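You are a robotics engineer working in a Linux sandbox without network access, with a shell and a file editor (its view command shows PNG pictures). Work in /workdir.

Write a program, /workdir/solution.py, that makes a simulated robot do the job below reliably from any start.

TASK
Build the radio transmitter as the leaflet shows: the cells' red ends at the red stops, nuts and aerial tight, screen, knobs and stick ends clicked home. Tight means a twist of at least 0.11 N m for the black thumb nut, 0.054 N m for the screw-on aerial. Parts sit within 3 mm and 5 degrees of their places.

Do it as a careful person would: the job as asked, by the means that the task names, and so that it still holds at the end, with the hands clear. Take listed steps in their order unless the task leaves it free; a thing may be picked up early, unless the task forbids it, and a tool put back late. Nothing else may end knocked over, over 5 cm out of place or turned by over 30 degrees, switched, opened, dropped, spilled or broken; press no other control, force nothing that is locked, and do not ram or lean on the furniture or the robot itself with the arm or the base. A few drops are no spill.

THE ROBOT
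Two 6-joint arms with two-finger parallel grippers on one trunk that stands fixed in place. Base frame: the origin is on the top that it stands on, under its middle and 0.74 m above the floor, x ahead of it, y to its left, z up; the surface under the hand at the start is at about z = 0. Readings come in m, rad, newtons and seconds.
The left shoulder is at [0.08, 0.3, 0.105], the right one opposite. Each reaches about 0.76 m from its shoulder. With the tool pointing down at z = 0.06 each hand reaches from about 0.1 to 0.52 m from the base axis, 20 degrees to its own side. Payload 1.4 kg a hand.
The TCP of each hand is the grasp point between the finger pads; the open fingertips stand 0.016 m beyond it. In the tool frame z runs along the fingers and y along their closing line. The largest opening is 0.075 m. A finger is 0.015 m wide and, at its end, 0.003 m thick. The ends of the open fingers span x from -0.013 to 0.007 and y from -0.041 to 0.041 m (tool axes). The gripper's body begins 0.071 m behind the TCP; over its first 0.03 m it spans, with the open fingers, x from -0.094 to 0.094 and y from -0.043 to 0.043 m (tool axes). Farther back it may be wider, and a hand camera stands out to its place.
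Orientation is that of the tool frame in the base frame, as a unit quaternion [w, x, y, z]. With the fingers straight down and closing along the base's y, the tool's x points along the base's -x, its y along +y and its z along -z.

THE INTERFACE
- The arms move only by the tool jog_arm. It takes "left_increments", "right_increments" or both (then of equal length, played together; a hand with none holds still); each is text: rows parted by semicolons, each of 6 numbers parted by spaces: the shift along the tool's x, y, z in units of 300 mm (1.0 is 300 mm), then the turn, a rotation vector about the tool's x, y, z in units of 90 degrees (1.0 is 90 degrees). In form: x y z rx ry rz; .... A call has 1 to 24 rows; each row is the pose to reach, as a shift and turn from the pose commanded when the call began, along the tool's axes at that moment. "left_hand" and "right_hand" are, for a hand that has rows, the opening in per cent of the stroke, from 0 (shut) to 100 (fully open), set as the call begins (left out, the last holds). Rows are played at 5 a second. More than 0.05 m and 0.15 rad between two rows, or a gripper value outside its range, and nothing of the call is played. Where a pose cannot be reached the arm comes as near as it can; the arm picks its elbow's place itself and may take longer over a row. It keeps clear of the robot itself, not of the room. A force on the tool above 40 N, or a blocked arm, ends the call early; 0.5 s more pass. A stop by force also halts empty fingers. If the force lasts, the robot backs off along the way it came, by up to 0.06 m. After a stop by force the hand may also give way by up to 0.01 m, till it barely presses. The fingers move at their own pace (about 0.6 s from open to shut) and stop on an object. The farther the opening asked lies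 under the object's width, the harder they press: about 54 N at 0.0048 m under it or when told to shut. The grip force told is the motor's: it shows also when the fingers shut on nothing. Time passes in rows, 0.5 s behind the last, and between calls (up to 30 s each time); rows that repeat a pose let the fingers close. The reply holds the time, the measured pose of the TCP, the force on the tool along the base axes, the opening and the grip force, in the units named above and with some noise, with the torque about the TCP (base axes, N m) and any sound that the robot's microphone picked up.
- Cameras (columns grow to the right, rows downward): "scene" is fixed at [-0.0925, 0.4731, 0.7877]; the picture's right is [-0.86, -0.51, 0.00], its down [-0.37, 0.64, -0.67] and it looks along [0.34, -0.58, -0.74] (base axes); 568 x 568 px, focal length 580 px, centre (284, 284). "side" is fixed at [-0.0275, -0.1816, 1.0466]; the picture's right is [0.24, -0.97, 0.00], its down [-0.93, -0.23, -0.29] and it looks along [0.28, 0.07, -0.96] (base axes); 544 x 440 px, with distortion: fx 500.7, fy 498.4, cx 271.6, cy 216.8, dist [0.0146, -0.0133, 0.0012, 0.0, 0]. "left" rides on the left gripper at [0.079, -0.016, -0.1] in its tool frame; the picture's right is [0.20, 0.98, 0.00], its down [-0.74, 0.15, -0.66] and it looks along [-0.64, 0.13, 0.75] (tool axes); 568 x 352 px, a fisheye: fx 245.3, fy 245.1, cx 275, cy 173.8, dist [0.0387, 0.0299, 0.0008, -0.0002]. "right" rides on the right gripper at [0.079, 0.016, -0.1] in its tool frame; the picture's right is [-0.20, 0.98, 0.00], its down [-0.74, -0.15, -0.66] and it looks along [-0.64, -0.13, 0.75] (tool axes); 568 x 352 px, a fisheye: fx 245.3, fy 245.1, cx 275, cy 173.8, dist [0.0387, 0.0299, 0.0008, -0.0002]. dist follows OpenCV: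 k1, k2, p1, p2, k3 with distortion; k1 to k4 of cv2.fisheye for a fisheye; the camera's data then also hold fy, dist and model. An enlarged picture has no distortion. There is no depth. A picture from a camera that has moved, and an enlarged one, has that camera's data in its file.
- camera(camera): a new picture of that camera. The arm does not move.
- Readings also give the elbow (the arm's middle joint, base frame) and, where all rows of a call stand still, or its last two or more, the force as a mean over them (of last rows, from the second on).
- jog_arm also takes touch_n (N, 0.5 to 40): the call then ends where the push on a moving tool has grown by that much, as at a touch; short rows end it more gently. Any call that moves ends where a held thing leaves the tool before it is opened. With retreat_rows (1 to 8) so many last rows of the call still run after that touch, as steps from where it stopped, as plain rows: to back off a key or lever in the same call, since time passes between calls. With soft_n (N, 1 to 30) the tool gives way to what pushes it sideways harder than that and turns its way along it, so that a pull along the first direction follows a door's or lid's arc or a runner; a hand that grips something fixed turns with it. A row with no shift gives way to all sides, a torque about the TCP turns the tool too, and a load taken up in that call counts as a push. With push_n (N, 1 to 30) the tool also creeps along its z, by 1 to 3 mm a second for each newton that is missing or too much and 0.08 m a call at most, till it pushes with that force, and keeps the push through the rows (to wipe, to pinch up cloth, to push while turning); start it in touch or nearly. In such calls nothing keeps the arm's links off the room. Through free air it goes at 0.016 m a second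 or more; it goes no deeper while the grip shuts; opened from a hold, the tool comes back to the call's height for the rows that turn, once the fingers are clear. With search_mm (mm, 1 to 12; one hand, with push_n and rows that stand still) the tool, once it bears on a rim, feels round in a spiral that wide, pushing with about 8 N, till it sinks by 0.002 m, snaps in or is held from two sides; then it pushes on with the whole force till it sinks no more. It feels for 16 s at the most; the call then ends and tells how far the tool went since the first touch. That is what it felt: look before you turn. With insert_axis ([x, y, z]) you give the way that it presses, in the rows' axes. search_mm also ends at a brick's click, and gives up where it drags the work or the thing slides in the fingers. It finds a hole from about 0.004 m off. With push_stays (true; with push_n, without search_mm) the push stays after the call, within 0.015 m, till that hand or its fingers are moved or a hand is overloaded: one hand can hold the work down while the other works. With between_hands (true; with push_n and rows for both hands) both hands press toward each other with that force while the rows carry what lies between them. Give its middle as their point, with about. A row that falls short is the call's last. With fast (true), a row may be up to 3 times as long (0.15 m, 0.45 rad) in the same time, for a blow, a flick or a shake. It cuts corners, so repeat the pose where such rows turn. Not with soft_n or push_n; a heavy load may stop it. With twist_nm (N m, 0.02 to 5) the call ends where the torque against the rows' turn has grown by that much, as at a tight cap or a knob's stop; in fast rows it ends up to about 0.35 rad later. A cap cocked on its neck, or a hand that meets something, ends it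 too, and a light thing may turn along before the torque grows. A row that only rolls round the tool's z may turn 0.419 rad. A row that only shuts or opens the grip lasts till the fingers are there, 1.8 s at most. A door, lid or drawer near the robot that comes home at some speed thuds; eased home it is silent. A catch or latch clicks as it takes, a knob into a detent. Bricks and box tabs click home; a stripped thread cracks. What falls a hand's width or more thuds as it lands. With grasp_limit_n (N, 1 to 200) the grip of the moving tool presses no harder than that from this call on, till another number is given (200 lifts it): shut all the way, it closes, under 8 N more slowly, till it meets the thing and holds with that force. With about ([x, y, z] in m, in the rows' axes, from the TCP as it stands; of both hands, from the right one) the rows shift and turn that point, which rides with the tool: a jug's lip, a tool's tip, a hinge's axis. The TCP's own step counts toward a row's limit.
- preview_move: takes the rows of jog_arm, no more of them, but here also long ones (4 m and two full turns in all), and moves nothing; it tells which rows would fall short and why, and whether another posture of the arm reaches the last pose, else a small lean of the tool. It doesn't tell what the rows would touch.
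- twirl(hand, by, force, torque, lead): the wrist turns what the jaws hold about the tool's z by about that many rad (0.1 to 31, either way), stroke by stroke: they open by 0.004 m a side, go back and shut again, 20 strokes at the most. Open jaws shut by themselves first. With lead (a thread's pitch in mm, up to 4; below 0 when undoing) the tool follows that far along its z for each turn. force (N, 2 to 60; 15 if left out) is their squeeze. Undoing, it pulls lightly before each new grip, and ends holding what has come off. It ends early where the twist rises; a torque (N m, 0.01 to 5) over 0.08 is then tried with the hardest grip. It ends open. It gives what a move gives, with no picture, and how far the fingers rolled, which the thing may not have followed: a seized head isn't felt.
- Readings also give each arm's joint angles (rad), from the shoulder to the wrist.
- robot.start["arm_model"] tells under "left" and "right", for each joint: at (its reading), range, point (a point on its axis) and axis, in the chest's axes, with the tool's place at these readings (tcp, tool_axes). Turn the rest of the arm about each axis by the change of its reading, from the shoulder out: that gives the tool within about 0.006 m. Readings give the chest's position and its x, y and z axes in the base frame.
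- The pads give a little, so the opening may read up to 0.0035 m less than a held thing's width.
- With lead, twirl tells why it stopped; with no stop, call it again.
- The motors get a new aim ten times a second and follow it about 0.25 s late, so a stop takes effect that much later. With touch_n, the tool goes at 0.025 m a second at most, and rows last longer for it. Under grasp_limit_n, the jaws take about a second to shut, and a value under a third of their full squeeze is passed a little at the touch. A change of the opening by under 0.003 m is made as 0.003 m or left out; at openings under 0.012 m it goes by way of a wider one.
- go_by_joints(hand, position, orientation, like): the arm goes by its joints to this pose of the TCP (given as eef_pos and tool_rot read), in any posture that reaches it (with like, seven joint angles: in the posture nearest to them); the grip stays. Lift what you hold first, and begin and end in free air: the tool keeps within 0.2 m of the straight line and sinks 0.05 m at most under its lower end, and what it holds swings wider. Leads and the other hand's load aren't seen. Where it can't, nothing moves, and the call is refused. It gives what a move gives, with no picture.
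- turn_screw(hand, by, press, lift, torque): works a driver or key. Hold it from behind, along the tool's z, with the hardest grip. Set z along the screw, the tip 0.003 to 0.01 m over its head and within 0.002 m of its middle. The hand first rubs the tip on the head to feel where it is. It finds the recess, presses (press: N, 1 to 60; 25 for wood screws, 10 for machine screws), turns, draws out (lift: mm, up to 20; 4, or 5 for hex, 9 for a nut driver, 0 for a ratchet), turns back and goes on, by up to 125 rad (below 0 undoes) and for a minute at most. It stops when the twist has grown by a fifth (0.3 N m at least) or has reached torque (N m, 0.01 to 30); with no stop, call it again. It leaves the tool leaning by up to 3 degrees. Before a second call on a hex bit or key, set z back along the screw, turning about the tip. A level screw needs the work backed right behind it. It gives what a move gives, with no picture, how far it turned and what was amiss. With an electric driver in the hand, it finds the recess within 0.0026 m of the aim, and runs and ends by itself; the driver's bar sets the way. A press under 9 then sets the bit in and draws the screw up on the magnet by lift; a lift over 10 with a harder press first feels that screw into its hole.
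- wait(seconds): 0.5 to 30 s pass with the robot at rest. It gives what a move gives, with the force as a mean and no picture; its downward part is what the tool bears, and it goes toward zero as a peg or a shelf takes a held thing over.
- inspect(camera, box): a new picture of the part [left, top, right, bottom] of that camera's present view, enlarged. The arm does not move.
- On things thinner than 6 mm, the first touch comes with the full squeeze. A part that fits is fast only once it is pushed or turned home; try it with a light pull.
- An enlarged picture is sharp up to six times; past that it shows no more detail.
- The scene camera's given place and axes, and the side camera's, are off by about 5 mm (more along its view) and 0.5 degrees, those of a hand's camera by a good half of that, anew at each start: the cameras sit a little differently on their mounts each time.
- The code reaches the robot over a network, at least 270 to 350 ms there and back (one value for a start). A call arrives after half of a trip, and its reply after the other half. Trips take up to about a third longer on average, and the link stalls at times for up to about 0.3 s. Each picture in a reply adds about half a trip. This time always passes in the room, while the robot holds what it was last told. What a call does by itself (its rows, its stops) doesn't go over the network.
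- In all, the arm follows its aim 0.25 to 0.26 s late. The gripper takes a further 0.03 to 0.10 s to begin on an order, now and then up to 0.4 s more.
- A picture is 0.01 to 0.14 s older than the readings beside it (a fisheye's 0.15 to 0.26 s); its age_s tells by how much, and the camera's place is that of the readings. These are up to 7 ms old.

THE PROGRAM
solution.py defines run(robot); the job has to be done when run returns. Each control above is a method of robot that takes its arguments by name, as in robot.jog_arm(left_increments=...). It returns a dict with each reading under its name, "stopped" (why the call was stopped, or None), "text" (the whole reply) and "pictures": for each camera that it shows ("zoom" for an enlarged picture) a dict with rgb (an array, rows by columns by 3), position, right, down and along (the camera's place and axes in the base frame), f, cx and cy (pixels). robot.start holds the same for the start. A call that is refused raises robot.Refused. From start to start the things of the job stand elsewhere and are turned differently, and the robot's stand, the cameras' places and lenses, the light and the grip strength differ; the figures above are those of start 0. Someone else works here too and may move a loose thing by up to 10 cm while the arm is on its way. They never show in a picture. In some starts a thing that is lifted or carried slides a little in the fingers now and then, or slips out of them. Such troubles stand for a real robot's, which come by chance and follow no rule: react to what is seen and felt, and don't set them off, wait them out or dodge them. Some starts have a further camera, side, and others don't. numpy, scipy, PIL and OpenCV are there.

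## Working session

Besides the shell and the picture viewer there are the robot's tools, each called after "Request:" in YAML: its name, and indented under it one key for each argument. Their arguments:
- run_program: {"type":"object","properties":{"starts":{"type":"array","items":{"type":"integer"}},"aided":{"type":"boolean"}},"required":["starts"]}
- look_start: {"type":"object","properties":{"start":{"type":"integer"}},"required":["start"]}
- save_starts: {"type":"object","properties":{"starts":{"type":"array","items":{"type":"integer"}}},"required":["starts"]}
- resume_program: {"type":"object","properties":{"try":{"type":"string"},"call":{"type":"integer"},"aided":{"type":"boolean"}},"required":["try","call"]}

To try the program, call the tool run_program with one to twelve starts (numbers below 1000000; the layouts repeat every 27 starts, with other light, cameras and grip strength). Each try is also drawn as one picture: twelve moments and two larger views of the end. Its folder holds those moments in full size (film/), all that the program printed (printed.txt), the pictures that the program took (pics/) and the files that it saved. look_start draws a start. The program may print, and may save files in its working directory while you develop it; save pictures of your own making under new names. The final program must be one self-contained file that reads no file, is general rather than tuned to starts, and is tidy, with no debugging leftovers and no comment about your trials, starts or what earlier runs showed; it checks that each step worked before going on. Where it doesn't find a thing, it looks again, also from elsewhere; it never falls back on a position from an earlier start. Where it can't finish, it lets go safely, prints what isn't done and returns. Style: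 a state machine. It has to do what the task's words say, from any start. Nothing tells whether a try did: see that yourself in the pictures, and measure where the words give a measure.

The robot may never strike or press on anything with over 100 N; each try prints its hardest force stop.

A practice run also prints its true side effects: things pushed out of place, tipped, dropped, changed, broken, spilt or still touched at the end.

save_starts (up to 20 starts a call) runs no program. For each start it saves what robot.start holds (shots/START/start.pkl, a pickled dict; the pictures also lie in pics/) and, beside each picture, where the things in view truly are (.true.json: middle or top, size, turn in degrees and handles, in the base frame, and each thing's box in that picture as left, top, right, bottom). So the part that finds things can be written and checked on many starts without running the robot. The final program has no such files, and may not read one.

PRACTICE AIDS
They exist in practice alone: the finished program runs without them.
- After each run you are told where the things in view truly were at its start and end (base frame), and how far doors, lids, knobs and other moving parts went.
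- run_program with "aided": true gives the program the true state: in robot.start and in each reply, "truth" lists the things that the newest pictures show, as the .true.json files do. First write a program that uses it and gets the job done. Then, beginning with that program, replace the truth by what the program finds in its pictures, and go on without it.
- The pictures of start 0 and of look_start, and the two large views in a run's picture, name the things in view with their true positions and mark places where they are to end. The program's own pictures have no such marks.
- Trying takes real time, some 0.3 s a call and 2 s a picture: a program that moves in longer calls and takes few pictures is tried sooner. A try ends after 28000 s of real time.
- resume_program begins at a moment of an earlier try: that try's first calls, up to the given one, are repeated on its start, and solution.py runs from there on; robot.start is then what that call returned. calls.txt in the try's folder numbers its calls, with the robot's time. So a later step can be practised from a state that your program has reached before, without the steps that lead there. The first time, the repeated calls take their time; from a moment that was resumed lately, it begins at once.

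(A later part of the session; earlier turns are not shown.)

```bash
cd /workdir; cat src/a_head.py src/e_arm.py src/f_world.py src/g_hand.py
```

```text
"""Builds the radio transmitter of the leaflet with two arms and their hand cameras."""
import contextlib
import itertools
import math

import cv2
import numpy as np
from scipy.spatial import cKDTree
from scipy.spatial.transform import Rotation

cv2.setNumThreads(1)
MM = 0.001
DEG = np.pi / 180
UP = np.array([0.0, 0.0, 1.0])


# ---------------------------------------------------------------- rigid motions

def rot(vector):
    return cv2.Rodrigues(np.asarray(vector, float))[0]


def rot_x(angle):
    c, s = np.cos(angle), np.sin(angle)
    return np.array([[1, 0, 0], [0, c, -s], [0, s, c]])


def rot_y(angle):
    c, s = np.cos(angle), np.sin(angle)
    return np.array([[c, 0, s], [0, 1, 0], [-s, 0, c]])


def rot_z(angle):
    c, s = np.cos(angle), np.sin(angle)
    return np.array([[c, -s, 0], [s, c, 0], [0, 0, 1]])


def rotvec(matrix):
    return Rotation.from_matrix(matrix).as_rotvec()


def frame(turn=None, place=(0, 0, 0)):
    pose = np.eye(4)
    pose[:3, 3] = place
    if turn is not None:
        pose[:3, :3] = turn
    return pose


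def inverse(pose):
    return np.linalg.inv(pose)


def carry(pose, points):
    return np.asarray(points) @ pose[:3, :3].T + pose[:3, 3]


def shifted(pose, shift):
    return frame(pose[:3, :3], pose[:3, 3] + shift)


def nudged(pose, step):
    """The pose shifted by step[:3] and turned by step[3:] about its own origin, in the outer axes."""
    return frame(rot(step[3:]) @ pose[:3, :3], pose[:3, 3] + step[:3])


def gap(pose, other):
    """The step that takes other to pose."""
    return np.r_[pose[:3, 3] - other[:3, 3], rotvec(pose[:3, :3] @ other[:3, :3].T)]


def both_axes(pose):
    """The matrix that takes a step from the pose's own axes to the outer ones."""
    return np.kron(np.eye(2), pose[:3, :3])


def norm(vectors):
    return np.linalg.norm(vectors, axis=-1)


def unit(vectors):
    return vectors / np.maximum(norm(vectors), 1e-12)[..., None]


def wrap(angle):
    return (angle + np.pi) % (2 * np.pi) - np.pi


def heading(vector):
    return math.atan2(vector[1], vector[0])



# ---------------------------------------------------------------- the arms and how far their readings are off

SHOULDER, UPPER_ARM, FOREARM, WRIST, TOOL = 0.02, 0.264, (-0.06, 0, 0.245), 0.074, (0.044, 0, 0.1664)
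LINKS = ((2, (0, 0, 0)), (1, (SHOULDER, 0, 0)), (1, (0, 0, UPPER_ARM)), (1, FOREARM), (0, (0, 0, WRIST)), (2, (0, 0, 0)))
LIMITS = np.array([[-2.58, 2.58], [-1.536, 2.059], [0.035, 3.054], [-1.536, 1.536], [-1.536, 1.536], [-2.059, 2.059]])
MASSES = ((1, 1.47, (0, 0, 0.13)), (2, 1.0, (-0.05, 0, 0.12)), (3, 0.47, (0, 0, 0.05)), (4, 0.4, (0, 0, 0.02)),
          (5, 0.7, (0.01, 0, 0.07)))
STIFFNESS = np.array([80, 80, 80, 9, 9, 9])
TRAIL = np.array([0.16, 0.36, 0.23, 0.17, 0.21, 0.25]) * DEG
PLAY = 0.1 * DEG


def chain(joints):
    """The frames of the six links and of the tool, seen from the arm's foot, for rows of joint angles."""
    joints = np.atleast_2d(joints)
    frames = np.tile(np.eye(4), (7, len(joints), 1, 1))
    for number, (axis, offset) in enumerate(LINKS):
        first, second, step = (axis + 1) % 3, (axis + 2) % 3, frames[number]
        step[:, first, first] = step[:, second, second] = np.cos(joints[:, number])
        step[:, second, first] = np.sin(joints[:, number])
        step[:, first, second] = -step[:, second, first]
        step[:, :3, 3] = offset
        if number:
            frames[number] = frames[number - 1] @ step
    frames[6] = frames[5] @ frame(None, TOOL)
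    return frames


def joint_axes(frames):
    return np.array([frames[number, :, :3, axis] for number, (axis, _) in enumerate(LINKS)])


def weight_torques(frames):
    torques = np.zeros(frames.shape[1:2] + (6,))
    axes = joint_axes(frames)
    for link, mass, centre in MASSES:
        lever = frames[link, :, :3, :3] @ centre + frames[link, :, :3, 3] - frames[:link + 1, :, :3, 3]
        moment = lever[..., 0] * axes[:link + 1, :, 1] - lever[..., 1] * axes[:link + 1, :, 0]
        torques[:, :link + 1] += 9.81 * mass * moment.T
    return torques


def joints_for(poses):
    """The joint angles for tool poses seen from the arm's foot; the arm is stretched where one is too far."""
    x, y, z = np.moveaxis(poses[..., :3, 3] - poses[..., :3, :3] @ TOOL, -1, 0)
    swing = np.arctan2(y, x)
    cos, sin = np.cos(swing)[..., None], np.sin(swing)[..., None]
    ahead, aside = cos * poses[..., 0, :3] + sin * poses[..., 1, :3], cos * poses[..., 1, :3] - sin * poses[..., 0, :3]
    pitch = np.arctan2(ahead[..., 2], poses[..., 2, 2]) % (2 * np.pi)
    out, up = np.hypot(x, y) - SHOULDER - WRIST * np.sin(pitch), z - WRIST * np.cos(pitch)
    forearm = math.hypot(FOREARM[0], FOREARM[2])
    bend = np.arccos(np.clip((out ** 2 + up ** 2 - UPPER_ARM ** 2 - forearm ** 2) / (2 * UPPER_ARM * forearm), -1, 1))
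    shoulder = np.arctan2(out, up) - np.arctan2(forearm * np.sin(bend), UPPER_ARM + forearm * np.cos(bend))
    elbow = bend + math.atan2(-FOREARM[0], FOREARM[2])
    return np.stack([swing, shoulder, elbow, pitch - shoulder - elbow, -np.arcsin(np.clip(aside[..., 2], -1, 1)),
                     np.arctan2(aside[..., 0], aside[..., 1])], -1)


def joint_room(joints):
    """How far, in rad, the arm is from a joint's stop or from being stretched."""
    return np.minimum(np.minimum(joints - LIMITS[:, 0], LIMITS[:, 1] - joints).min(-1), (joints[..., 2] - 0.45) / 2)


def lead_for(swing):
    """How far a motor's aim has to lie past its goal to make up for the friction, after so long a swing."""
    lead = 0
    for _ in range(8):
        lead = TRAIL * np.tanh(0.8 * (swing + lead) / TRAIL)
    return lead


def strain_for(joints, force):
    """How far the motors' aims have to lie past the joints for the tool to press with a force, and with no torque."""
    frames = chain(joints)
    torques = np.cross(joint_axes(frames), frames[6, :, :3, 3] - frames[:6, :, :3, 3]) @ force
    return (torques.T / STIFFNESS).reshape(np.shape(joints))


def in_rows(corners, shift, turn):
    """Joint angles along straight lines through the corners, with no more than that shift and turn of the tool between two."""
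    path = []
    for start, end in zip(corners, corners[1:]):
        shares = np.linspace(0, 1, 100)
        poses = chain(start + np.outer(shares, end - start))[6]
        turns = np.linalg.norm(np.diff(poses[:, :3, :3], axis=0), axis=(1, 2)) / 2 ** 0.5
        rows = np.r_[0, np.cumsum(np.maximum(norm(np.diff(poses[:, :3, 3], axis=0)) / shift, turns / turn) + 1e-9)]
        count = int(rows[-1]) + 1
        path += list(start + np.outer(np.interp(np.arange(1, count + 1) * rows[-1] / count, rows, shares), end - start))
    return path


class Arm:
    """Turns the motors' readings into true poses and back.

    The errors are the joints' offsets, their sag under weight, the shift and tilt of the arm's foot,
    and the shift and turn of the camera about the fingertips.
    """

    USUAL = np.r_[np.zeros(6), np.array([0, 0.06, -0.08, 0.55, 0.85, 0.1]) * DEG, 0, 0, -3 * MM, 0, -0.9 * DEG, np.zeros(6)]
    SPREAD = np.r_[np.array([0.6, 0.8, 1.5, 2.5, 2.0, 2.0, 0.01, 0.06, 0.15, 0.3, 0.4, 0.15]) * DEG,
                   np.array([10, 3, 2]) * MM, [0.4 * DEG] * 2, [0.25 * MM] * 3, [0.3 * DEG] * 3]

    def __init__(self, foot, mount):
        self.foot, self.mount, self.errors = np.array(foot), mount, self.USUAL.copy()

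    def stand(self):
        return frame(rot([*self.errors[15:17], 0]), self.foot + self.errors[12:15])

    def camera(self):
        """The camera's pose in the tool frame."""
        tips = frame(None, [0, 0, FINGERTIP])
        return nudged(tips, self.errors[17:]) @ inverse(tips) @ self.mount

    def give(self, joints, play=0.0):
        """How far the links stand from where the motors are."""
        give = self.errors[:6] + self.errors[6:12] * weight_torques(chain(joints))
        give[:, 0] += play
        return give

    def links(self, joints, play=0.0):
        return self.stand() @ chain(joints + self.give(joints, play))

    def joints(self, poses, play=0.0):
        """The motors' angles that bring the tool to true poses."""
        links = joints_for(inverse(self.stand()) @ poses)
        return links - self.give(links - self.give(links), play).reshape(links.shape)

    def rates(self, joints, frames, points):
        """How points that the camera carries along shift and turn with each error."""
        count, tool = len(points), frames[6]
        tips = tool[:, :3, 3] + FINGERTIP * tool[:, :3, 2]
        outer, own = np.tile(np.eye(3)[:, None], (1, count, 1)), tool[:, :3, :3].transpose(2, 0, 1)

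        def turning(axes, pivots):
            return np.concatenate([np.cross(axes, points - pivots), axes], 2)

        def shifting(axes):
            return np.concatenate([axes, 0 * axes], 2)

        by_joints = turning(joint_axes(frames), frames[:6, :, :3, 3])
        return np.concatenate([by_joints, by_joints * weight_torques(chain(joints)).T[..., None], shifting(outer),
                               turning(outer[:2], self.foot), shifting(own), turning(own, tips)]).transpose(1, 2, 0)


class Calibration:
    """Finds the arms' errors from sightings of things that stand upright on the table."""

    def __init__(self, arms):
        self.arms, self.sightings, self.spots = arms, {arm: [] for arm in arms}, []
        self.doubt = np.diag(np.tile(Arm.SPREAD, len(arms)) ** 2)

    def new_spot(self, pose):
        self.spots.append([pose[0, 3], pose[1, 3], heading(pose[:3, 0])])
        return len(self.spots) - 1

    def add(self, arm, joints, play, spot, seen, doubt):
        """Notes a thing's pose and its covariance, both in the camera's frame."""
        self.sightings[arm].append((joints, play, spot, seen, doubt))

    def errors_of(self, arm):
        first = len(Arm.SPREAD) * self.arms.index(arm)
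        return np.arange(first, first + len(Arm.SPREAD))

    def doubt_at(self, arm, joints, point):
        """The covariance of a pose at that point, as the arm's camera would report it."""
        rates = arm.rates(joints, arm.links(joints), point[None])[0]
        return rates @ self.doubt[np.ix_(*[self.errors_of(arm)] * 2)] @ rates.T

    def solve(self, rounds=2):
        shared = len(Arm.SPREAD) * len(self.arms)
        for _ in range(rounds):
            prior = np.r_[np.tile(Arm.SPREAD, len(self.arms)) ** -2, np.ones(3 * len(self.spots))]
            normal, pull = np.diag(prior), np.zeros(len(prior))
            for arm in self.arms:
                own = self.errors_of(arm)
                pull[own] = (Arm.USUAL - arm.errors) * prior[own]
                for spot, rates, weight, miss in self.misses(arm):
                    columns = np.r_[own, shared + 3 * spot + np.arange(3)]
                    rates = np.c_[rates, -np.eye(6)[:, [0, 1, 5]]]
                    weighted = rates.T @ weight / (1 + miss @ weight @ miss / 25)
                    normal[np.ix_(columns, columns)] += weighted @ rates
                    pull[columns] += weighted @ miss
            doubt = np.linalg.inv(normal)
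            step, self.doubt = doubt @ pull, doubt[:shared, :shared]
            for arm in self.arms:
                arm.errors = arm.errors + step[self.errors_of(arm)]
            self.spots = list(np.reshape(self.spots, (-1, 3)) + step[shared:].reshape(-1, 3))

    def misses(self, arm):
        if not self.sightings[arm]:
            return []
        joints, play, spots, seen, doubts = map(np.array, zip(*self.sightings[arm]))
        frames = arm.links(joints, play)
        cameras = frames[6] @ arm.camera()
        poses, standing = cameras @ seen, np.array(self.spots)[spots]
        turns = Rotation.from_rotvec(standing[:, 2:] * UP) * Rotation.from_matrix(poses[:, :3, :3]).inv()
        misses = np.c_[standing * [1, 1, 0] - poses[:, :3, 3], turns.as_rotvec()]
        axes = np.array([both_axes(camera) for camera in cameras])
        weights = np.linalg.inv(axes @ doubts @ axes.transpose(0, 2, 1))
        return zip(spots, arm.rates(joints, frames, poses[:, :3, 3]), weights, misses)


# ---------------------------------------------------------------- what stands on the table

class Thing:
    """A loose thing. doubt is how far, in m, it may be from its pose; spot numbers it for the calibration."""

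    def __init__(self, kind, pose, doubt):
        self.kind, self.shape, self.pose, self.doubt, self.spot = kind, kind.shape, pose, doubt, None

    @property
    def middle(self):
        return carry(self.pose, self.shape.middle)

    @property
    def rested(self):
        """Its pose as the table or the tray gives it, free of the small errors of a sighting."""
        if self.kind is CELL and self.middle[2] > 11 * MM or carry(self.pose, self.shape.corners)[:, 2].min() > 3 * MM:
            return self.pose
        pose, rest = max(itertools.product(self.kind.spins(self.pose), self.kind.stances),
                         key=lambda pair: pair[0][2, :3] @ pair[1][2, :3])
        tilt = np.cross(pose[:3, :3] @ rest[2, :3], UP)
        return shifted(self.kind.resting(rot(tilt) @ pose[:3, :3]), self.middle * [1, 1, 0])

    def put(self, pose, doubt):
        self.pose, self.doubt, self.spot = pose, doubt, None


def disc(radius):
    steps = np.arange(-int(radius), int(radius) + 1)
    return (np.hypot(*np.meshgrid(steps, steps)) <= radius).astype(np.uint8)


class Relief:
    """The heights over the table in cells of 1 mm, and widened copies of them for bulkier parts of the arms."""

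    CORNER, CELLS, TALL = np.array([-0.4, -1.0]), (1240, 1900), 1.0

    def __init__(self, room, feet, things):
        heights = np.zeros(self.CELLS, np.float32)
        hulls = [carry(thing.pose, solid.corners) for thing in things for solid in thing.shape.solids]
        for corners in sorted(hulls, key=lambda hull: hull[:, 2].max()):
            self.draw(heights, corners)
        heights = np.maximum(heights, room)
        self.wide = cv2.dilate(cv2.dilate(heights, np.ones((9, 9)))[::8, ::8], disc(5))
        self.exact = heights = np.maximum(heights, feet)
        self.fine = cv2.dilate(heights, disc(1.5))
        self.coarse = cv2.dilate(cv2.dilate(heights, np.ones((3, 3)))[::2, ::2], disc(3))

    @classmethod
    def draw(cls, heights, corners):
        cells = np.rint((corners[:, 1::-1] - cls.CORNER[::-1]) / MM * 16).astype(np.int32)
        cv2.fillConvexPoly(heights, cv2.convexHull(cells), float(corners[:, 2].max()), shift=4)

    def over(self, heights, points):
        """How high the lowest of the points is over one of the maps."""
        cells = np.rint((points[..., :2] - self.CORNER) / (MM * round(self.CELLS[0] / len(heights)))).astype(int)
        cells = np.clip(cells, 0, np.array(heights.shape) - 1)
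        return (points[..., 2] - heights[cells[..., 0], cells[..., 1]]).min(-1)


def opened(mask, radius):
    return cv2.morphologyEx(mask.astype(np.uint8), cv2.MORPH_OPEN, disc(max(radius, 1))) > 0


def widened(mask, radius):
    return cv2.dilate(mask.astype(np.uint8), disc(radius)) > 0


class Chart:
    """What is known of the table and the room round it, in cells of 4 mm."""

    PITCH, UNSEEN, FRONT = 4 * MM, 70 * MM, 0.47

    def __init__(self, feet, wall):
        self.post, self.plates = np.zeros((2,) + Relief.CELLS, np.float32)
        Relief.draw(self.post, circle(0, 0, 65, 108))
        Relief.draw(self.post, oblong(-150, 0, 1000, 350, 60))
        for x, y, _ in np.array(feet) / MM:
            Relief.draw(self.plates, oblong(x, y, 2, 73, 201, 6))
            Relief.draw(self.plates, circle(x, y, 150, 84))
        self.fixed = (self.post + self.plates)[::4, ::4] > 0
        self.x, self.y = np.indices(self.fixed.shape) * self.PITCH + Relief.CORNER[:, None, None]
        self.points = np.stack([self.x, self.y, 0 * self.x], 2)
        reach = np.min([norm(self.points[..., :2] - foot[:2]) for foot in feet], 0)
        self.bench = (self.x > 0) & (self.y < 0.63) & (reach < 0.58) & ~self.fixed
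        self.bare, self.explained, self.wall = np.zeros_like(self.fixed), np.zeros_like(self.fixed), wall
        self.update([])

    def cell(self, point):
        return tuple(np.clip(np.rint((point[:2] - Relief.CORNER) / self.PITCH), 0, np.array(self.x.shape) - 1).astype(int))

    def add(self, picture, table, shown):
        """Notes where a picture shows the table, and gives the cells of which it shows the whole surroundings."""
        pixels = picture.project(self.points)
        inside = picture.holds(pixels) & (unit(picture.pose[:3, 3] - self.points)[..., 2] > 0.4)
        u, v = np.moveaxis(np.clip(np.rint(pixels), 0, picture.size - 1).astype(int), 2, 0)
        self.bare |= opened(inside & table[v, u], 2)
        return ~widened(~(inside & shown[v, u] | self.fixed), 6)

    def around(self, point, radius):
        return self.bench & (norm(self.points[..., :2] - point[:2]) < radius)

    def update(self, things):
        """Takes what is neither bare nor explained for a foreign thing, for a wall, or for the leaflet that leans away."""
        covered = np.zeros(Relief.CELLS, np.float32)
        for thing in things:
            Relief.draw(covered, carry(thing.pose, thing.shape.corners))
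        self.explained |= covered[::4, ::4] > 0
        unknown = ~(self.bare | self.fixed | self.explained)
        wide = widened(opened(unknown, 11), 3) & unknown
        self.wall = min([self.wall, *self.y[0, self.bare.sum(0) > 25] + 0.01])
        self.walled = wide & ((self.x > self.FRONT) | (self.y < self.wall))
        self.open = self.bench & widened(~self.walled, 9)
        self.puzzling = opened(unknown & self.bench & ~self.walled & ~widened(self.explained, 2), 1)
        foot = np.maximum.accumulate(np.where(self.walled, 0, self.x), 0)
        foreign = wide | opened(unknown, 2) & ~widened(self.explained, 10)
        heights = np.where(self.walled, np.minimum(0.02 + 4 * (self.x - foot), 0.3), foreign * self.UNSEEN)
        heights[(self.y < self.wall) | wide & (self.x > 0.68)] = Relief.TALL
        self.room = np.maximum(np.kron(heights.astype(np.float32), np.ones((4, 4), np.float32)), self.post)

    def relief(self, things, blanket=0.0):
        return Relief(np.maximum(self.room, np.float32(blanket)), self.plates, things)


# ---------------------------------------------------------------- moving and looking with a hand

class Slip(Exception):
    """The load has left the fingers."""


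class Hand:
    """One arm with its gripper and camera. All poses here are true ones, not the motors' readings."""

    def __init__(self, body, name, side):
        self.body, self.name, self.side = body, name, side
        self.foot = np.array([0.06, 0.3 * side, 0.105])
        self.joints, self.aim, self.sag, self.play = None, None, np.zeros(6), 0.0
        self.load, self.in_hand, self.anchor, self.grip = None, None, None, None
        self.cast = np.ones(3, np.float32)
        self.read(body.reply)
        self.lens = Picture(body.reply["pictures"][name])
        self.arm = Arm(self.foot, inverse(self.reading) @ self.lens.pose)

    def read(self, reply):
        w, x, y, z = reply[self.name + "_tool_rot"]
        self.reading = frame(Rotation.from_quat([x, y, z, w]).as_matrix(), reply[self.name + "_eef_pos"])
        self.opening = reply[self.name + "_opening"]
        self.swing_to(joints_for(shifted(self.reading, -self.foot)))

    def swing_to(self, joints):
        if self.joints is not None:
            self.play = float(np.clip(self.play + self.joints[0] - joints[0], -PLAY, PLAY))
        self.joints = joints

    @property
    def pose(self):
        return self.arm.links(self.joints, self.play)[6, 0]

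    @property
    def eye(self):
        return self.pose @ self.arm.camera()

    def fingers(self):
        """The fingers as things that hide others."""
        pose = self.pose
        return [(solids, pose @ frame(None, [0, side * self.opening / 2, 0])) for side, solids in FINGER_SOLIDS.items()]

    def bones(self, whole=True):
        """Points along the middle of the arm up to its elbow, or of the whole arm and its hand."""
        frames = self.arm.links(self.joints)[:, 0]
        shoulder, elbow, wrist = frames[1:4, :3, 3]
        corners = [shoulder * [1, 1, 0.4], shoulder, elbow]
        if whole:
            corners += [carry(frames[2], [FOREARM[0], 0, 0.06]), wrist, *carry(frames[6], np.array([
                [-44, 0, -150], [55, 0, -105], [-50, 0, -70], [-20, 0, -30]]) * MM)]
        return np.vstack([np.linspace(start, end, 6) for start, end in zip(corners, corners[1:])])

    def joints_to(self, pose):
        joints = self.arm.joints(pose, self.play)
        swing = joints[0] - self.joints[0]
        return joints if abs(swing) < 0.04 * DEG else self.arm.joints(pose, -math.copysign(PLAY, swing))

    def take_aim(self):
        """Tells the motors to stay where they are, so that their aim is known again."""
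        if self.aim is None:
            self.aim, reply = self.joints, self.body.reply
            with contextlib.suppress(self.body.robot.Refused):
                self.body.call("go_by_joints", hand=self.name, position=reply[self.name + "_eef_pos"],
                               orientation=reply[self.name + "_tool_rot"], like=reply[self.name + "_joint angles"])

    def rows(self, start, joints):
        """The text of the rows that lead from one posture through the others."""
        steps = inverse(chain(start)[6, 0]) @ chain(joints)[6]
        numbers = np.c_[steps[:, :3, 3] / 0.3, rotvec(steps[:, :3, :3]) / (np.pi / 2)]
        return {self.name + "_increments": ";".join(" ".join(f"{n:.6f}" for n in row) for row in numbers)}

    def reaches(self, pose):
        """Whether the robot's controller lets the hand take that pose."""
        self.take_aim()
        rows = self.rows(self.aim, np.linspace(self.aim, self.joints_to(pose), 5)[1:])
        return "no clear posture" not in self.body.robot.preview_move(**rows)["text"]

    def send(self, aims, opening=None, **options):
        """Plays rows of aims for the motors, and tells why they were stopped, if they were."""
        self.take_aim()
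        if opening is not None:
            options[self.name + "_hand"] = float(np.clip(100 * opening / STROKE, 0, 100))
        aims = in_rows([self.aim, *aims], 0.049, 0.42 if options.get("fast") else 0.147)
        for first in range(0, len(aims), 24):
            rows = np.array(aims[first:first + 24])
            stopped = self.body.call("jog_arm", **self.rows(self.aim, rows), **options)["stopped"]
            self.aim = None if stopped else rows[-1]
            if self.load and self.opening < self.grip.width - 6 * MM:
                raise Slip
            if stopped:
                return stopped
        return None

    def aims_for(self, path, force=0.0):
        """The motors' aims that take the joints along a path while the tool bears down with a force, in N."""
        earlier = np.vstack([[self.joints] * 4, path])[:len(path)]
        if len(path) > 4:
            self.swing_to(earlier[-1])
        return list(path + lead_for(path - earlier) - self.sag + strain_for(path, -force * UP))

    def follow(self, path, opening=None, rest=0, free=True):
        """Takes the joints along a path; in free air it also learns how far they sag."""
        self.take_aim()
        aims = self.aims_for(path)
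        stopped = self.send(aims + aims[-1:] * rest, opening)
        if free and not stopped:
            miss = self.joints - path[-1]
            self.sag = self.sag + 0.12 * np.clip(miss, -2 * TRAIL, 2 * TRAIL)
            if np.abs(miss).max() > 1.5 * DEG:
                self.aim = None
        return stopped

    def stroke(self, path, opening, force=0.0, **options):
        """Opens or shuts the fingers, then takes the joints along a path."""
        self.take_aim()
        return self.send([self.aim] + self.aims_for(path, force), opening, **options)

    def travel(self, waypoints, opening=None):
        """Goes by the joints through the waypoints."""
        return self.follow(np.array(in_rows([self.joints, *waypoints], 0.043, 0.135)), opening, 1)

    def glide(self, pose, stride=0.02, free=True):
        """Goes straight toward the pose, and gives the step that is left to it."""
        start = self.pose
        step = gap(pose, start)
        count = int(max(norm(step[:3]) / stride, norm(step[3:]) / 0.1)) + 1
        path = [self.arm.joints(nudged(start, step * share), self.play) for share in np.arange(1, count) / count]
        self.follow(np.array(path + [self.joints_to(pose)]), rest=count > 1, free=free)
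        return gap(pose, self.pose)

    def settle(self, pose, within=0.5 * MM, tries=4, free=True):
        """Takes up what the soft joints have left of the way to the pose."""
        step = gap(pose, self.pose)
        for _ in range(tries):
            square = norm(step[3:]) < 0.5 * DEG
            if norm(step[:3] * [1, 1, 0.6]) < within and square:
                break
            self.glide(shifted(self.pose, step[:3]) if square else pose, free=free)
            step = gap(pose, self.pose)
        return step

    def press(self, force, rows=3):
        """Bears down on what is under the tool with that force, in N; with none it just stands there."""
        self.take_aim()
        aim = self.joints - self.sag + strain_for(self.joints, -force * UP)
        return self.send([*np.linspace(self.aim, aim, rows + 1)[1:], aim])

    def rub(self, force, radius):
        """Bears down while going round in a spiral, so that a load finds its way off a rim."""
        strain, pose = strain_for(self.joints, -force * UP) - self.sag, self.pose
        shares = np.r_[np.linspace(0.3, 1, 22), 0, 0]
        poses = [nudged(pose, share * np.array([radius * np.cos(turn), radius * np.sin(turn), 0, 0, 0, 2 * DEG * np.sin(0.6 * turn)]))
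                 for turn, share in enumerate(shares)]
        return self.send(list(self.arm.joints(np.array(poses), self.play) + strain))

    def set_opening(self, opening, rows=2, **options):
        self.take_aim()
        return self.send([self.aim] * rows, opening, **options)

    def picture(self, points, margin=0.0):
        """A picture enlarged to the points and a margin in m round them."""
        self.lens.pose = self.eye
        points = np.atleast_2d(points)
        pixels = np.clip(self.lens.project(points), 0, self.lens.size)
        margin *= self.lens.focal[0] / norm(points.mean(0) - self.lens.pose[:3, 3])
        side = np.clip(np.ptp(pixels, axis=0).max() + 2 * margin, 64, 300)
        corner = np.clip((pixels.min(0) + pixels.max(0) - side) / 2, 0, self.lens.size - side)
        box = [int(n) for n in (*corner, *(corner + side))]
        data = self.body.robot.inspect(camera=self.name, box=box)["pictures"]["zoom"]
        picture = Picture(data)
        picture.pose, picture.hand, picture.joints, picture.play = self.eye, self, self.joints, self.play
        picture.tool, picture.fingers, picture.cast = self.pose, self.fingers(), self.cast
        picture.bones = np.vstack([self.bones(False), self.body.other(self).bones()])
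        return picture


class Body:
    """The robot's two hands, its last reply, and how many clicks it has heard."""

    def __init__(self, robot):
        self.robot, self.reply, self.clicks = robot, robot.start, 0
        self.hands = [Hand(self, "left", 1), Hand(self, "right", -1)]

    def call(self, control, **arguments):
        self.reply = getattr(self.robot, control)(**arguments)
        heard = self.reply["text"].partition("heard:")[2]
        self.clicks += "snap" in heard or "click" in heard
        for hand in self.hands:
            hand.read(self.reply)
        return self.reply

    def overview(self, camera):
        """A picture from one of the fixed cameras."""
        picture = Picture(self.robot.camera(camera=camera)["pictures"][camera])
        picture.hand, picture.joints, picture.fingers, picture.cast = None, None, [], np.ones(3, np.float32)
        picture.bones = np.vstack([hand.bones() for hand in self.hands])
        return picture

    def other(self, hand):
        return self.hands[1 - self.hands.index(hand)]
```

```bash
cd /workdir; cat src/m_job.py
```

```text
# ---------------------------------------------------------------- the job

class Unfinished(Exception):
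    """The job can't go on."""


class Job:
    """The state machine: each state does its work, checks it, and returns the next state."""

    OVERHEAD = 55 * MM

    def __init__(self, robot):
        self.body = Body(robot)
        self.things, self.seated, self.steps = [], {}, list(STEPS)
        self.sight = Sight(self.body, self.things)
        self.first_wall = min(-0.42, self.body.hands[1].pose[1, 3] - 0.1)
        self.chart = Chart([hand.foot for hand in self.body.hands], self.first_wall)
        self.chance = np.random.default_rng(0)
        self.thing = self.taking = self.leaving = self.spin = self.last_seen = self.turning = None
        self.final, self.patience, self.barred, self.misses, self.clicks, self.turned = False, 1.0, [], 0, 0, 0.0

    def run(self):
        state = self.wake
        try:
            while state:
                try:
                    state = state()
                except Slip:
                    state = self.recover
        except (Unfinished, self.body.robot.Refused) as reason:
            self.give_up(reason)

    def give_up(self, reason):
        """Puts down what is held, draws the hands back and tells what is left."""
        print("Not done:", ", ".join(step.kind.name for step in self.steps), "-", reason)
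        self.patience = 1.0
        with contextlib.suppress(Unfinished, Slip, self.body.robot.Refused):
            while self.taking and self.hand.load:
                self.put_aside()()
        with contextlib.suppress(Slip, self.body.robot.Refused):
            self.withdraw()

    def spend(self, share):
        """Uses up a share of the patience that there is for one step."""
        self.patience -= share
        if self.patience < 0:
            raise Unfinished("the " + self.step.kind.name + " could not be put in")

    @property
    def step(self):
        return self.steps[0]

    @property
    def hand(self):
        return self.taking.hand

    @property
    def back(self):
        return next((thing for thing in self.things if thing.kind is BACK), None)

    def loose(self, kind):
        return [thing for thing in self.things if thing.kind is kind and thing not in self.seated.values()]

    def missing(self, kind):
        return kind.count - sum(thing.kind is kind for thing in self.things)

    # ------------------------------------------------------------ moving about

    def planner(self, without=None, blanket=0.0):
        return Planner(self.body.hands, self.chart.relief([thing for thing in self.things if thing is not without], blanket),
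                       self.barred)

    def go(self, hand, pose, opening=None):
        """Brings the hand to a pose by a clear way, over all loose things if it can, and tells whether it got there."""
        width = hand.opening if opening is None else max(opening, hand.opening)
        for blanket in (self.OVERHEAD, 0.0):
            planner = self.planner(blanket=blanket)
            way = planner.route(hand, pose, width)
            if way is None and self.park(self.body.other(hand)):
                way = planner.route(hand, pose, width)
            if way is not None:
                return not hand.travel(way, opening)
        return False

    def park(self, hand):
        """Folds the arm away over its own side, and tells whether it had to move."""
        folded = np.array([0.1 * hand.side, -0.1, 1.6, 1.4, 0, np.clip(hand.joints[5], -0.5, 0.5)])
        if np.abs(hand.joints - folded)[:5].max() < 0.1:
            return False
        for blanket in (self.OVERHEAD, 0.0):
            way = self.planner(blanket=blanket).route(hand, hand.arm.links(folded)[6, 0], hand.opening)
            if way is not None:
                return not hand.travel(way)
        return False

    def visit(self, hand, point, span, distance):
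        """Brings the hand's camera over a point, and tells whether it could."""
        views, costs = self.sight.views(hand, self.planner(blanket=self.OVERHEAD), point, span, distance)
        order = np.argsort(costs + 0.5 * self.chance.random(len(costs)))
        return any(self.go(hand, hand.arm.links(views[number])[6, 0]) for number in order[:4])

    def frame_on(self, hand, thing):
        """A picture of a thing from where the hand is."""
        spread = 3 * thing.doubt + 6 * MM + self.sight.sway(hand, hand.joints, thing.middle)[:3, :3].trace() ** 0.5
        return hand.picture(carry(thing.pose, thing.shape.corners), spread)

    # ------------------------------------------------------------ getting to know the arms and the table

    def wake(self):
        """Finds how the cameras sit on the hands, and a shell to calibrate the arms by."""
        cameras = [camera for camera in ("scene", "side") if camera in self.body.robot.start["pictures"]]
        pictures = [self.body.overview(camera) for camera in cameras]
        for hand in self.body.hands:
            self.park(hand)
            trim_camera(hand)
        pictures += [self.body.overview(camera) for camera in cameras]
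        self.take_stock(pictures, (BACK, FACE), 0.74)
        for distance in (0.4, 0.33, 0.44):
            if not self.things:
                self.take_stock(self.sweep(self.chart.around(np.array([0.28, 0]), 0.25), distance), (BACK, FACE), 0.7)
        if not self.things:
            raise Unfinished("neither shell is to be seen")
        for thing in self.things:
            thing.doubt = 0.01
        self.chart = Chart([hand.foot for hand in self.body.hands], self.first_wall)
        return self.calibrate

    def calibrate(self):
        """Looks at the shells with each hand from the sides that tell most about the arm's errors."""
        marks = list(self.things)
        for hand in self.body.hands:
            self.park(self.body.other(hand))
            planner, seen = self.planner(blanket=self.chart.UNSEEN), 0
            for _ in range(14):
                if seen == 8:
                    break
                distances, margin = ((0.22, 0.32), 0.015) if seen > 1 else ((0.36,), 0.04)
                options = [(cost - self.sight.gain(hand, joints, mark.middle), mark, joints)
                           for mark in marks for distance in distances
                           for joints, cost in zip(*self.sight.views(hand, planner, mark.middle, 0.1, distance, margin))]
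                for _, mark, joints in sorted(options, key=lambda option: option[0] + self.chance.random())[:6]:
                    way = planner.route(hand, hand.arm.links(joints)[6, 0], hand.opening)
                    if way is not None and not hand.travel(way):
                        seen += self.sight.locate(self.frame_on(hand, mark), mark) is not None
                        break
                for mark in marks:
                    if mark.spot is not None:
                        x, y, yaw = self.sight.calibration.spots[mark.spot]
                        mark.pose = frame(rot_z(yaw), [x, y, 0])
            if seen < 3:
                raise Unfinished("the " + hand.name + " arm can't be calibrated")
        return self.survey

    def sweep(self, wanted, distance):
        """Pictures from that distance which between them show the wanted cells of the chart."""
        pictures, chart, span = [], self.chart, 0.38 * distance
        chances = 2 * wanted
        for hand in sorted(self.body.hands, key=lambda hand: hand.pose[1, 3] * hand.side):
            while True:
                own = (chances > 0) & (chart.y * hand.side >= 0) & (chart.y > chart.wall - 0.12)
                amount = cv2.boxFilter(own.astype(np.float32), -1, (int(1.3 * span / chart.PITCH) | 1,) * 2, normalize=False)
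                worthwhile = amount >= (200 if distance > 0.35 else 8)
                if not worthwhile.any():
                    break
                pull = worthwhile * cv2.GaussianBlur(amount, (0, 0), 6) * np.exp(-norm(chart.points - hand.pose[:3, 3]) / 0.5)
                point = chart.points[np.unravel_index(pull.argmax(), pull.shape)]
                if abs(point[1]) < 0.2:
                    self.park(self.body.other(hand))
                if self.visit(hand, point, span, distance):
                    pictures.append(hand.picture(point, span))
                    labels = tones_of(pictures[-1])
                    chances[chart.add(pictures[-1], labels == TONES.index("table"), labels > 0)] = 0
                    chart.update(self.things)
                chances -= chart.around(point, span)
        return pictures

    def take_stock(self, pictures, kinds, least, toppled=False):
        """Adds the missing things of those kinds that the pictures show."""
        for kind in kinds:
            if self.missing(kind):
                found = find(pictures, kind, self.things, self.chart, self.sight.sway, least - 0.12 * (kind is TRAY), toppled)
                self.things += [thing for _, thing in found[:self.missing(kind)]]
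                self.chart.update(self.things)

    def survey(self):
        """Looks over the whole table, then closer at what is not explained."""
        self.take_stock(self.sweep(self.chart.bench, 0.36), KINDS, 0.73)
        for distance, least in ((0.27, 0.71), (0.22, 0.68)):
            if any(self.missing(kind) for kind in KINDS if kind is not TRAY):
                self.take_stock(self.sweep(self.chart.puzzling, distance), KINDS, least, True)
        return self.choose

    def search(self):
        """Looks for a part that isn't where it was: near that place first, then everywhere."""
        kind = self.step.kind if self.back else BACK
        rounds = [(self.chart.bench, 0.33, 0.7), (self.chart.bench, 0.26, 0.64)]
        if self.last_seen is not None:
            rounds[:0] = [(self.chart.around(self.last_seen, radius), 0.28, least) for radius, least in ((0.06, 0.72), (0.14, 0.68))]
        missing = self.missing(kind)
        for wanted, distance, least in rounds:
            self.take_stock(self.sweep(wanted, distance), [kind], least, True)
            if self.missing(kind) < missing:
                return self.choose
        if self.back and self.loose(kind):
            return self.choose
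        raise Unfinished("the " + kind.name + " is nowhere to be seen")

    def lose(self, thing):
        self.last_seen = thing.middle
        self.things.remove(thing)
        return self.search

    def recover(self):
        """Opens the hand that has lost its load, and has the load looked for."""
        hand = self.hand
        self.last_seen, hand.load = hand.pose[:3, 3], None
        hand.set_opening(hand.grip.width + 8 * MM)
        return self.search

    def move_work(self, motion):
        for thing in (self.back, *self.seated.values()):
            thing.pose = motion @ thing.pose

    def locate_work(self, picture):
        """Moves the shell and all that is in it to where the picture shows it, and tells whether it does."""
        mark = self.seated.get(FACE_STEP, self.back)
        seen = Thing(mark.kind, mark.pose, 2.5 * MM)
        if not self.sight.locate(picture, seen):
            return False
        self.move_work(seen.pose @ inverse(mark.pose))
        return True

    def track(self):
        """Has a free hand look for the shell, with all that is in it, round the place where it was."""
        self.spend(0.1)
        parts, before = [self.back, *self.seated.values()], self.back.pose
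        pieces = [piece.moved(inverse(before) @ part.pose) for part in parts for piece in part.shape.pieces]
        work = Kind("radio", pieces, 1, ("white" if FACE_STEP in self.seated else "dark", " ".join(TONES[2:]), 9000, 60000))
        others = [thing for thing in self.things if thing not in parts]
        hands = [hand for hand in self.body.hands if not hand.load]
        for attempt, hand in zip(range(10), itertools.cycle(hands)):
            point = (before[:3, 3] + self.chance.normal(0, 0.012 * attempt, 3)) * [1, 1, 0]
            self.park(self.body.other(hand))
            if self.visit(hand, point, 0.15, 0.38):
                for _, found in find([hand.picture(point, 0.2)], work, others, self.chart, self.sight.sway, 0.62)[:1]:
                    self.move_work(frame(rot_z(heading(found.pose[:3, 0])), found.pose[:3, 3] * [1, 1, 0]) @ inverse(before))
                    self.chart.update(self.things)
                    return self.reroute if self.hand.load else self.choose
        raise Unfinished("the shell is nowhere to be seen")

    # ------------------------------------------------------------ fetching a part

    @property
    def seat(self):
        step = self.step
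        return self.seated[step.on].pose @ inverse(step.on.seat) @ step.seat if step.on else self.back.pose @ step.seat

    def goals(self, planner):
        """The stances in which the next part can be put in."""
        step = self.step
        return planner.stances(step.kind, step.kind.grips, shifted(self.seat, step.short * UP), step.rise + 0.012,
                               most_lean=(10 if step.push or step.twist else 25) * DEG, least_room=0.04)

    def choose(self):
        """Picks the next step's part, and how to bring it to its seat."""
        if not self.steps:
            return self.withdraw
        kind = self.step.kind
        self.spend(0.025)
        if not self.back or not self.loose(kind):
            return self.search
        for self.thing in sorted(self.loose(kind), key=lambda thing: (thing is not self.thing, norm(thing.middle - self.back.middle))):
            planner = self.planner(self.thing)
            goals = self.goals(planner)
            taking, leaving = planner.transfer(self.thing, goals)
            if taking:
                self.taking, self.leaving, self.final = taking, leaving, leaving in goals.values()
                return self.approach
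        self.spend(0.2)
        self.barred = []
        self.sweep((self.chart.around(self.thing.middle, 0.16) | self.chart.around(self.back.middle, 0.22)) & self.chart.puzzling, 0.25)
        return self.choose

    def hover(self, tool, opening):
        """The pose straight over a tool's pose that is clear of all loose things."""
        joints = self.planner(blanket=self.OVERHEAD).raised(self.hand, tool, opening, 5 * MM)[-1]
        return self.hand.arm.links(joints)[6, 0]

    def bar(self, stance):
        self.barred.append(stance)
        return self.reroute if self.hand.load else self.choose

    def approach(self):
        """Looks at the part from just above it."""
        hand, thing, stance = self.hand, self.thing, self.taking
        self.park(self.body.other(hand))
        hand.set_opening(stance.opening, 1)
        for other in (stance, self.leaving):
            if not hand.reaches(shifted(other.tool, -2 * MM * UP)):
                return self.bar(other)
        if not self.go(hand, self.hover(stance.tool, stance.opening)):
            return self.bar(stance)
        before, thing.doubt = thing.middle, max(thing.doubt, 4 * MM)
        picture = self.frame_on(hand, thing)
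        fit = self.sight.locate(picture, thing)
        if not fit or merit(picture, thing.kind, fit) < 0.5:
            return self.lose(thing)
        part = thing.kind.nearest(thing.pose, stance.part)
        if norm(thing.middle - before) > 8 * MM or norm(gap(part, stance.part)[3:]) > 15 * DEG:
            return self.choose
        stance.part = part
        return self.grasp

    def grasp(self):
        """Lowers the open fingers round the part, shuts them and lifts it."""
        hand, thing, stance = self.hand, self.thing, self.taking
        tool, above = stance.part @ stance.grip.pose, hand.pose
        hand.glide(shifted(tool, 14 * MM * UP), stride=0.012)
        if hand.glide(tool, stride=0.005)[2] > -3 * MM:
            hand.settle(tool, 0.7 * MM, 2)
            held = inverse(hand.pose) @ stance.part
            hand.set_opening(0, 4)
            if -5 * MM < hand.opening - stance.grip.width < 2 * MM:
                hand.anchor = hand.in_hand = self.squared(held, stance.grip)
                hand.load, hand.grip = thing, stance.grip
                self.things.remove(thing)
                hand.glide(shifted(hand.pose, 0.025 * UP), stride=0.01)
                self.sight.weigh_load(hand.picture(self.framing()))
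                return self.carry if self.final else self.set_down
            hand.set_opening(stance.opening)
        hand.glide(above)
        self.spend(0.05)
        return self.bar(stance) if self.chance.random() < 0.5 else self.choose

    @staticmethod
    def squared(held, grip):
        """How a part sits in the hand once the pads have centred and squared it."""
        nominal = inverse(grip.pose)
        pivot = np.array([0, 0, 12 * MM])
        miss = gap(shifted(held, -pivot) @ inverse(shifted(nominal, -pivot)), np.eye(4)) * [1, 0, 1, 0, 1, 0]
        return frame(None, pivot) @ nudged(np.eye(4), miss) @ shifted(nominal, -pivot)

    def framing(self, *others):
        """Points round the load, for a picture of it."""
        pose, shape = self.hand.pose @ self.hand.in_hand, self.hand.load.shape
        corners = carry(pose, shape.corners)
        return np.vstack([corners + unit(corners - carry(pose, shape.middle)) * 0.012, *others])

    def reroute(self):
        """Finds a new way to the seat for the load, or else a place on the table."""
        self.spend(0.03)
        self.leaving = self.goals(self.planner()).get((self.hand, self.hand.grip))
        return self.carry if self.leaving else self.put_aside

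    def put_aside(self):
        """Finds a place on the table for the load."""
        self.spend(0.05)
        key = self.hand, self.hand.grip
        stances = [stop[key] for stop in self.planner().stops(self.thing, [self.hand.grip]) if key in stop]
        self.leaving = min(stances, key=lambda stance: stance.cost, default=self.taking)
        return self.set_down

    def set_down(self):
        """Stands the load on the table."""
        hand, thing, stance = self.hand, self.thing, self.leaving
        if not self.go(hand, shifted(stance.part, 0.02 * UP) @ inverse(hand.in_hand)):
            return self.bar(stance)
        self.sight.weigh_load(hand.picture(self.framing()))
        tool = stance.part @ inverse(hand.in_hand)
        if hand.glide(shifted(tool, 3 * MM * UP), stride=0.006, free=False)[2] < -6 * MM:
            hand.glide(shifted(hand.pose, 0.03 * UP))
            return self.bar(stance)
        for _ in range(4):
            if hand.glide(shifted(tool, (min(hand.pose[2, 3] - tool[2, 3], 2 * MM) - 4 * MM) * UP), 0.002, free=False)[2] < -1.3 * MM:
                break
        self.release(stance.opening)
        return self.choose if self.sight.locate(self.frame_on(hand, thing), thing) else self.lose(thing)

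    def let_go(self):
        """Counts the load among the things again, where it now is."""
        hand = self.hand
        thing, hand.load = hand.load, None
        thing.put(hand.pose @ hand.in_hand, 3 * MM)
        self.things.append(thing)

    def release(self, opening):
        """Eases the hand, opens it and draws it up."""
        hand = self.hand
        hand.press(0, 1)
        if hand.load:
            self.let_go()
        hand.set_opening(opening, 1)
        hand.glide(shifted(hand.pose, 0.03 * UP), stride=0.008)

    # ------------------------------------------------------------ putting a part in

    def over_seat(self, height):
        """The tool's pose that holds the load so high over its seat."""
        return shifted(self.seat, height * self.back.pose[:3, 2]) @ self.spin @ inverse(self.hand.in_hand)

    @property
    def height(self):
        return self.hand.pose[2, 3] - self.over_seat(0)[2, 3]

    def carry(self):
        """Brings the load over its seat, and makes sure that the work is still there."""
        hand, step, before = self.hand, self.step, self.seat
        self.spin = frame(before[:3, :3].T @ step.kind.nearest(before, self.leaving.part)[:3, :3])
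        hover = self.hover(self.over_seat(step.rise + 10 * MM), hand.opening)
        if step.kind is FACE:
            asides = [hover @ frame(None, [back, side * far, 0]) for far, back in ((0.15, 0), (0.13, -0.05), (0.13, 0.05)) for side in (-1, 1)]
            asides[:2] = sorted(asides[:2], key=lambda pose: norm(pose[:3, 3] - hand.pose[:3, 3]))
            looks = (hand.picture(carry(self.back.pose, BACK.shape.box)) for pose in asides
                     if joint_room(hand.arm.joints(pose)) > 0.05 and self.go(hand, pose))
            if not any(map(self.locate_work, looks)) and self.misses % 2 == 0:
                self.misses += 1
                return self.track
            hover = self.hover(self.over_seat(step.rise + 10 * MM), hand.opening)
        if not self.go(hand, hover):
            return self.bar(self.leaving)
        if not self.study_seat():
            return self.track
        return self.reroute if norm(gap(self.seat, before) * [1, 1, 0, 0, 0, 0.08]) > 12 * MM else self.align

    def study_seat(self):
        """Measures the load and the work in one picture, and tells whether the work is there."""
        step = self.step
        picture = self.hand.picture(self.framing(carry(self.seat, circle(0, 0, 0, 70, 8)) + step.rise * UP))
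        self.sight.weigh_load(picture)
        if step.kind is FACE:
            return True
        if not self.locate_work(picture):
            return False
        guide = self.seated.get(step.on, self.back)
        if step.on or FACE_STEP in self.seated:
            fit = self.sight.refine(picture, guide, [0.8, 0.8, 0.2], [0.2, 0.2, 0.5])
            if fit.score > FIRM:
                guide.pose = nudged(guide.pose, gap(fit.pose, guide.pose) * [1, 1, 0, 0, 0, 1])
        return True

    def align(self):
        """Holds the load just over its guide."""
        hand, clear = self.hand, self.step.rise + 2.5 * MM
        for _ in range(4):
            target = self.over_seat(clear)
            miss = gap(target, hand.pose)
            if miss[2] < -6 * MM and norm(miss[:2]) > 2 * MM:
                hand.glide(shifted(target, -0.7 * miss[2] * UP))
            if norm(miss[:2]) < 1.5 * MM and abs(miss[2]) < 4 * MM:
                hand.settle(target, 0.45 * MM)
                return self.insert
            hand.settle(target, 1.5 * MM, 2)
            self.study_seat()
        return self.retry

    def retry(self):
        """Lifts the load off for another go; when that has failed too often, it is put down and taken anew."""
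        self.spend(0.06)
        self.misses += 1
        self.hand.press(0, 1)
        self.hand.glide(shifted(self.hand.pose, max(self.step.rise + 10 * MM - self.height, 5 * MM) * UP), stride=0.005, free=False)
        if self.misses % 3:
            return self.carry
        self.barred.append(self.leaving)
        return self.put_aside

    def lower(self, height):
        """Lowers the load by stages, and tells whether nothing held it up."""
        for _ in range(8):
            before = self.height
            if before < height + 1.2 * MM:
                return True
            left = self.hand.glide(self.over_seat(max(before - 5 * MM, height)), stride=0.003, free=False)
            if left[2] < -1.8 * MM or self.height > before - 0.3 * MM:
                return False
        return False

    def insert(self):
        """Lowers the load along its guide, and rubs it in where it catches on the rim."""
        hand, step = self.hand, self.step
        entered = step.rise - 2.5 * MM if step.push or step.twist else step.short + 2 * MM
        self.clicks = self.body.clicks
        if self.lower(step.short + 1 * MM):
            hand.settle(self.over_seat(step.short + 1 * MM), 0.5 * MM, 2, free=False)
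        if not step.short or self.height > entered:
            hand.press(2.5)
        if self.height > entered:
            hand.rub(2, 3 * MM)
        if self.height > entered:
            self.study_seat()
        if self.height > entered:
            return self.retry
        return self.push if step.push else self.start_thread if step.twist else self.check

    def push(self):
        """Presses the load harder and harder till it clicks home."""
        for force in (10, 18, 25, 31, 36):
            if self.body.clicks > self.clicks:
                break
            self.hand.press(force)
        return self.check if self.body.clicks > self.clicks else self.retry

    def start_thread(self):
        """Leaves the load standing on its thread."""
        self.let_go()
        self.plan_strokes()
        self.turned = 0.0
        return self.run_down

    def plan_strokes(self):
        hand, part = self.hand, shifted(self.seat, 2 * MM * UP) @ self.spin
        self.turning = self.planner(self.thing).turning(hand, part, hand.grip, self.leaving.opening)

    def along(self):
        """The number of the stroke's posture that the hand is nearest to."""
        return np.abs(self.turning[:, 5] - self.hand.joints[5]).argmin()

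    def turn_back(self, number):
        """Opens the fingers and turns them back to that posture of the stroke."""
        number = max(number, 0)
        path = self.turning[number:self.along() + 1][::2][::-1]
        self.hand.stroke(np.vstack([path, self.turning[number]]), self.hand.grip.width + 14 * MM, fast=True)

    def turn(self, path, force, twist):
        """Turns the part while bearing down on it, and tells whether it met that twist."""
        before = self.hand.joints[5]
        stopped = self.hand.stroke(path, 0, force, twist_nm=twist)
        self.turned += self.hand.joints[5] - before
        return "torque" in (stopped or "")

    def run_down(self):
        """Turns the part down its thread, stroke by stroke, till it bears on its seat; one that never does is taken anew."""
        for _ in range(80):
            ahead = self.turning[self.along() + 1:][:23]
            if len(ahead) and self.turn(ahead, 3, 0.4 * self.step.twist):
                return self.tighten
            if self.turned > 60:
                break
            self.turn_back(len(self.turning) - 24)
        self.release(self.leaving.opening)
        self.spend(0.3)
        return self.choose

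    def tighten(self):
        """Presses on the part, so that the work stays put, and turns it slowly till it has borne the twist twice running."""
        hand = self.hand
        self.spend(0.04)
        self.turn_back(len(self.turning) // 2 - 3)
        self.locate_work(hand.picture(carry(self.seat, circle(0, 0, 0, 110, 8))))
        self.plan_strokes()
        for _ in range(2):
            self.turn_back(len(self.turning) // 2 - 3)
            hand.set_opening(0, 3)
            hand.press(8)
            ahead = self.turning[self.along():][:6]
            path = np.vstack([np.linspace(start, end, 5)[1:] for start, end in zip(ahead, ahead[1:])])
            if not self.turn(path, 8, self.step.twist):
                hand.press(0, 1)
                return self.run_down
        return self.check

    def check(self):
        """Lets the part go, and looks whether it is in its seat."""
        hand, step, thing = self.hand, self.step, self.thing
        self.release(min(self.leaving.opening, hand.grip.width + (4 if step.short else 8) * MM))
        for look in range(3):
            if look:
                self.visit(hand, self.seat[:3, 3], 0.05, 0.2)
            picture = hand.picture(carry(self.seat, circle(0, 0, 0, 180 if step.kind is FACE else 110, 8)))
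            self.locate_work(picture)
            fit = match(picture, thing.shape, [self.seat], spread_of([0.7, 0.7, 4], [3, 3, 2]), self.sight.screens(picture, thing))
            miss = gap(fit.pose, self.seat) * (fit.score > FIRM)
            if step.push or step.twist or fit.score > 0.5 and norm(miss[:2]) < 2.6 * MM and miss[2] < 4 * MM and norm(miss[3:]) < 4.5 * DEG:
                thing.pose = nudged(self.seat, miss * [1, 1, 0, 0, 0, 1])
                self.seated[self.steps.pop(0)] = thing
                self.patience, self.barred, self.misses = 1.0, [], 0
                return self.choose
        thing.pose = fit.pose
        return self.choose if fit.score > 0.55 else self.lose(thing)

    def withdraw(self):
        for hand in self.body.hands:
            self.park(hand)


def run(robot):
    Job(robot).run()
```

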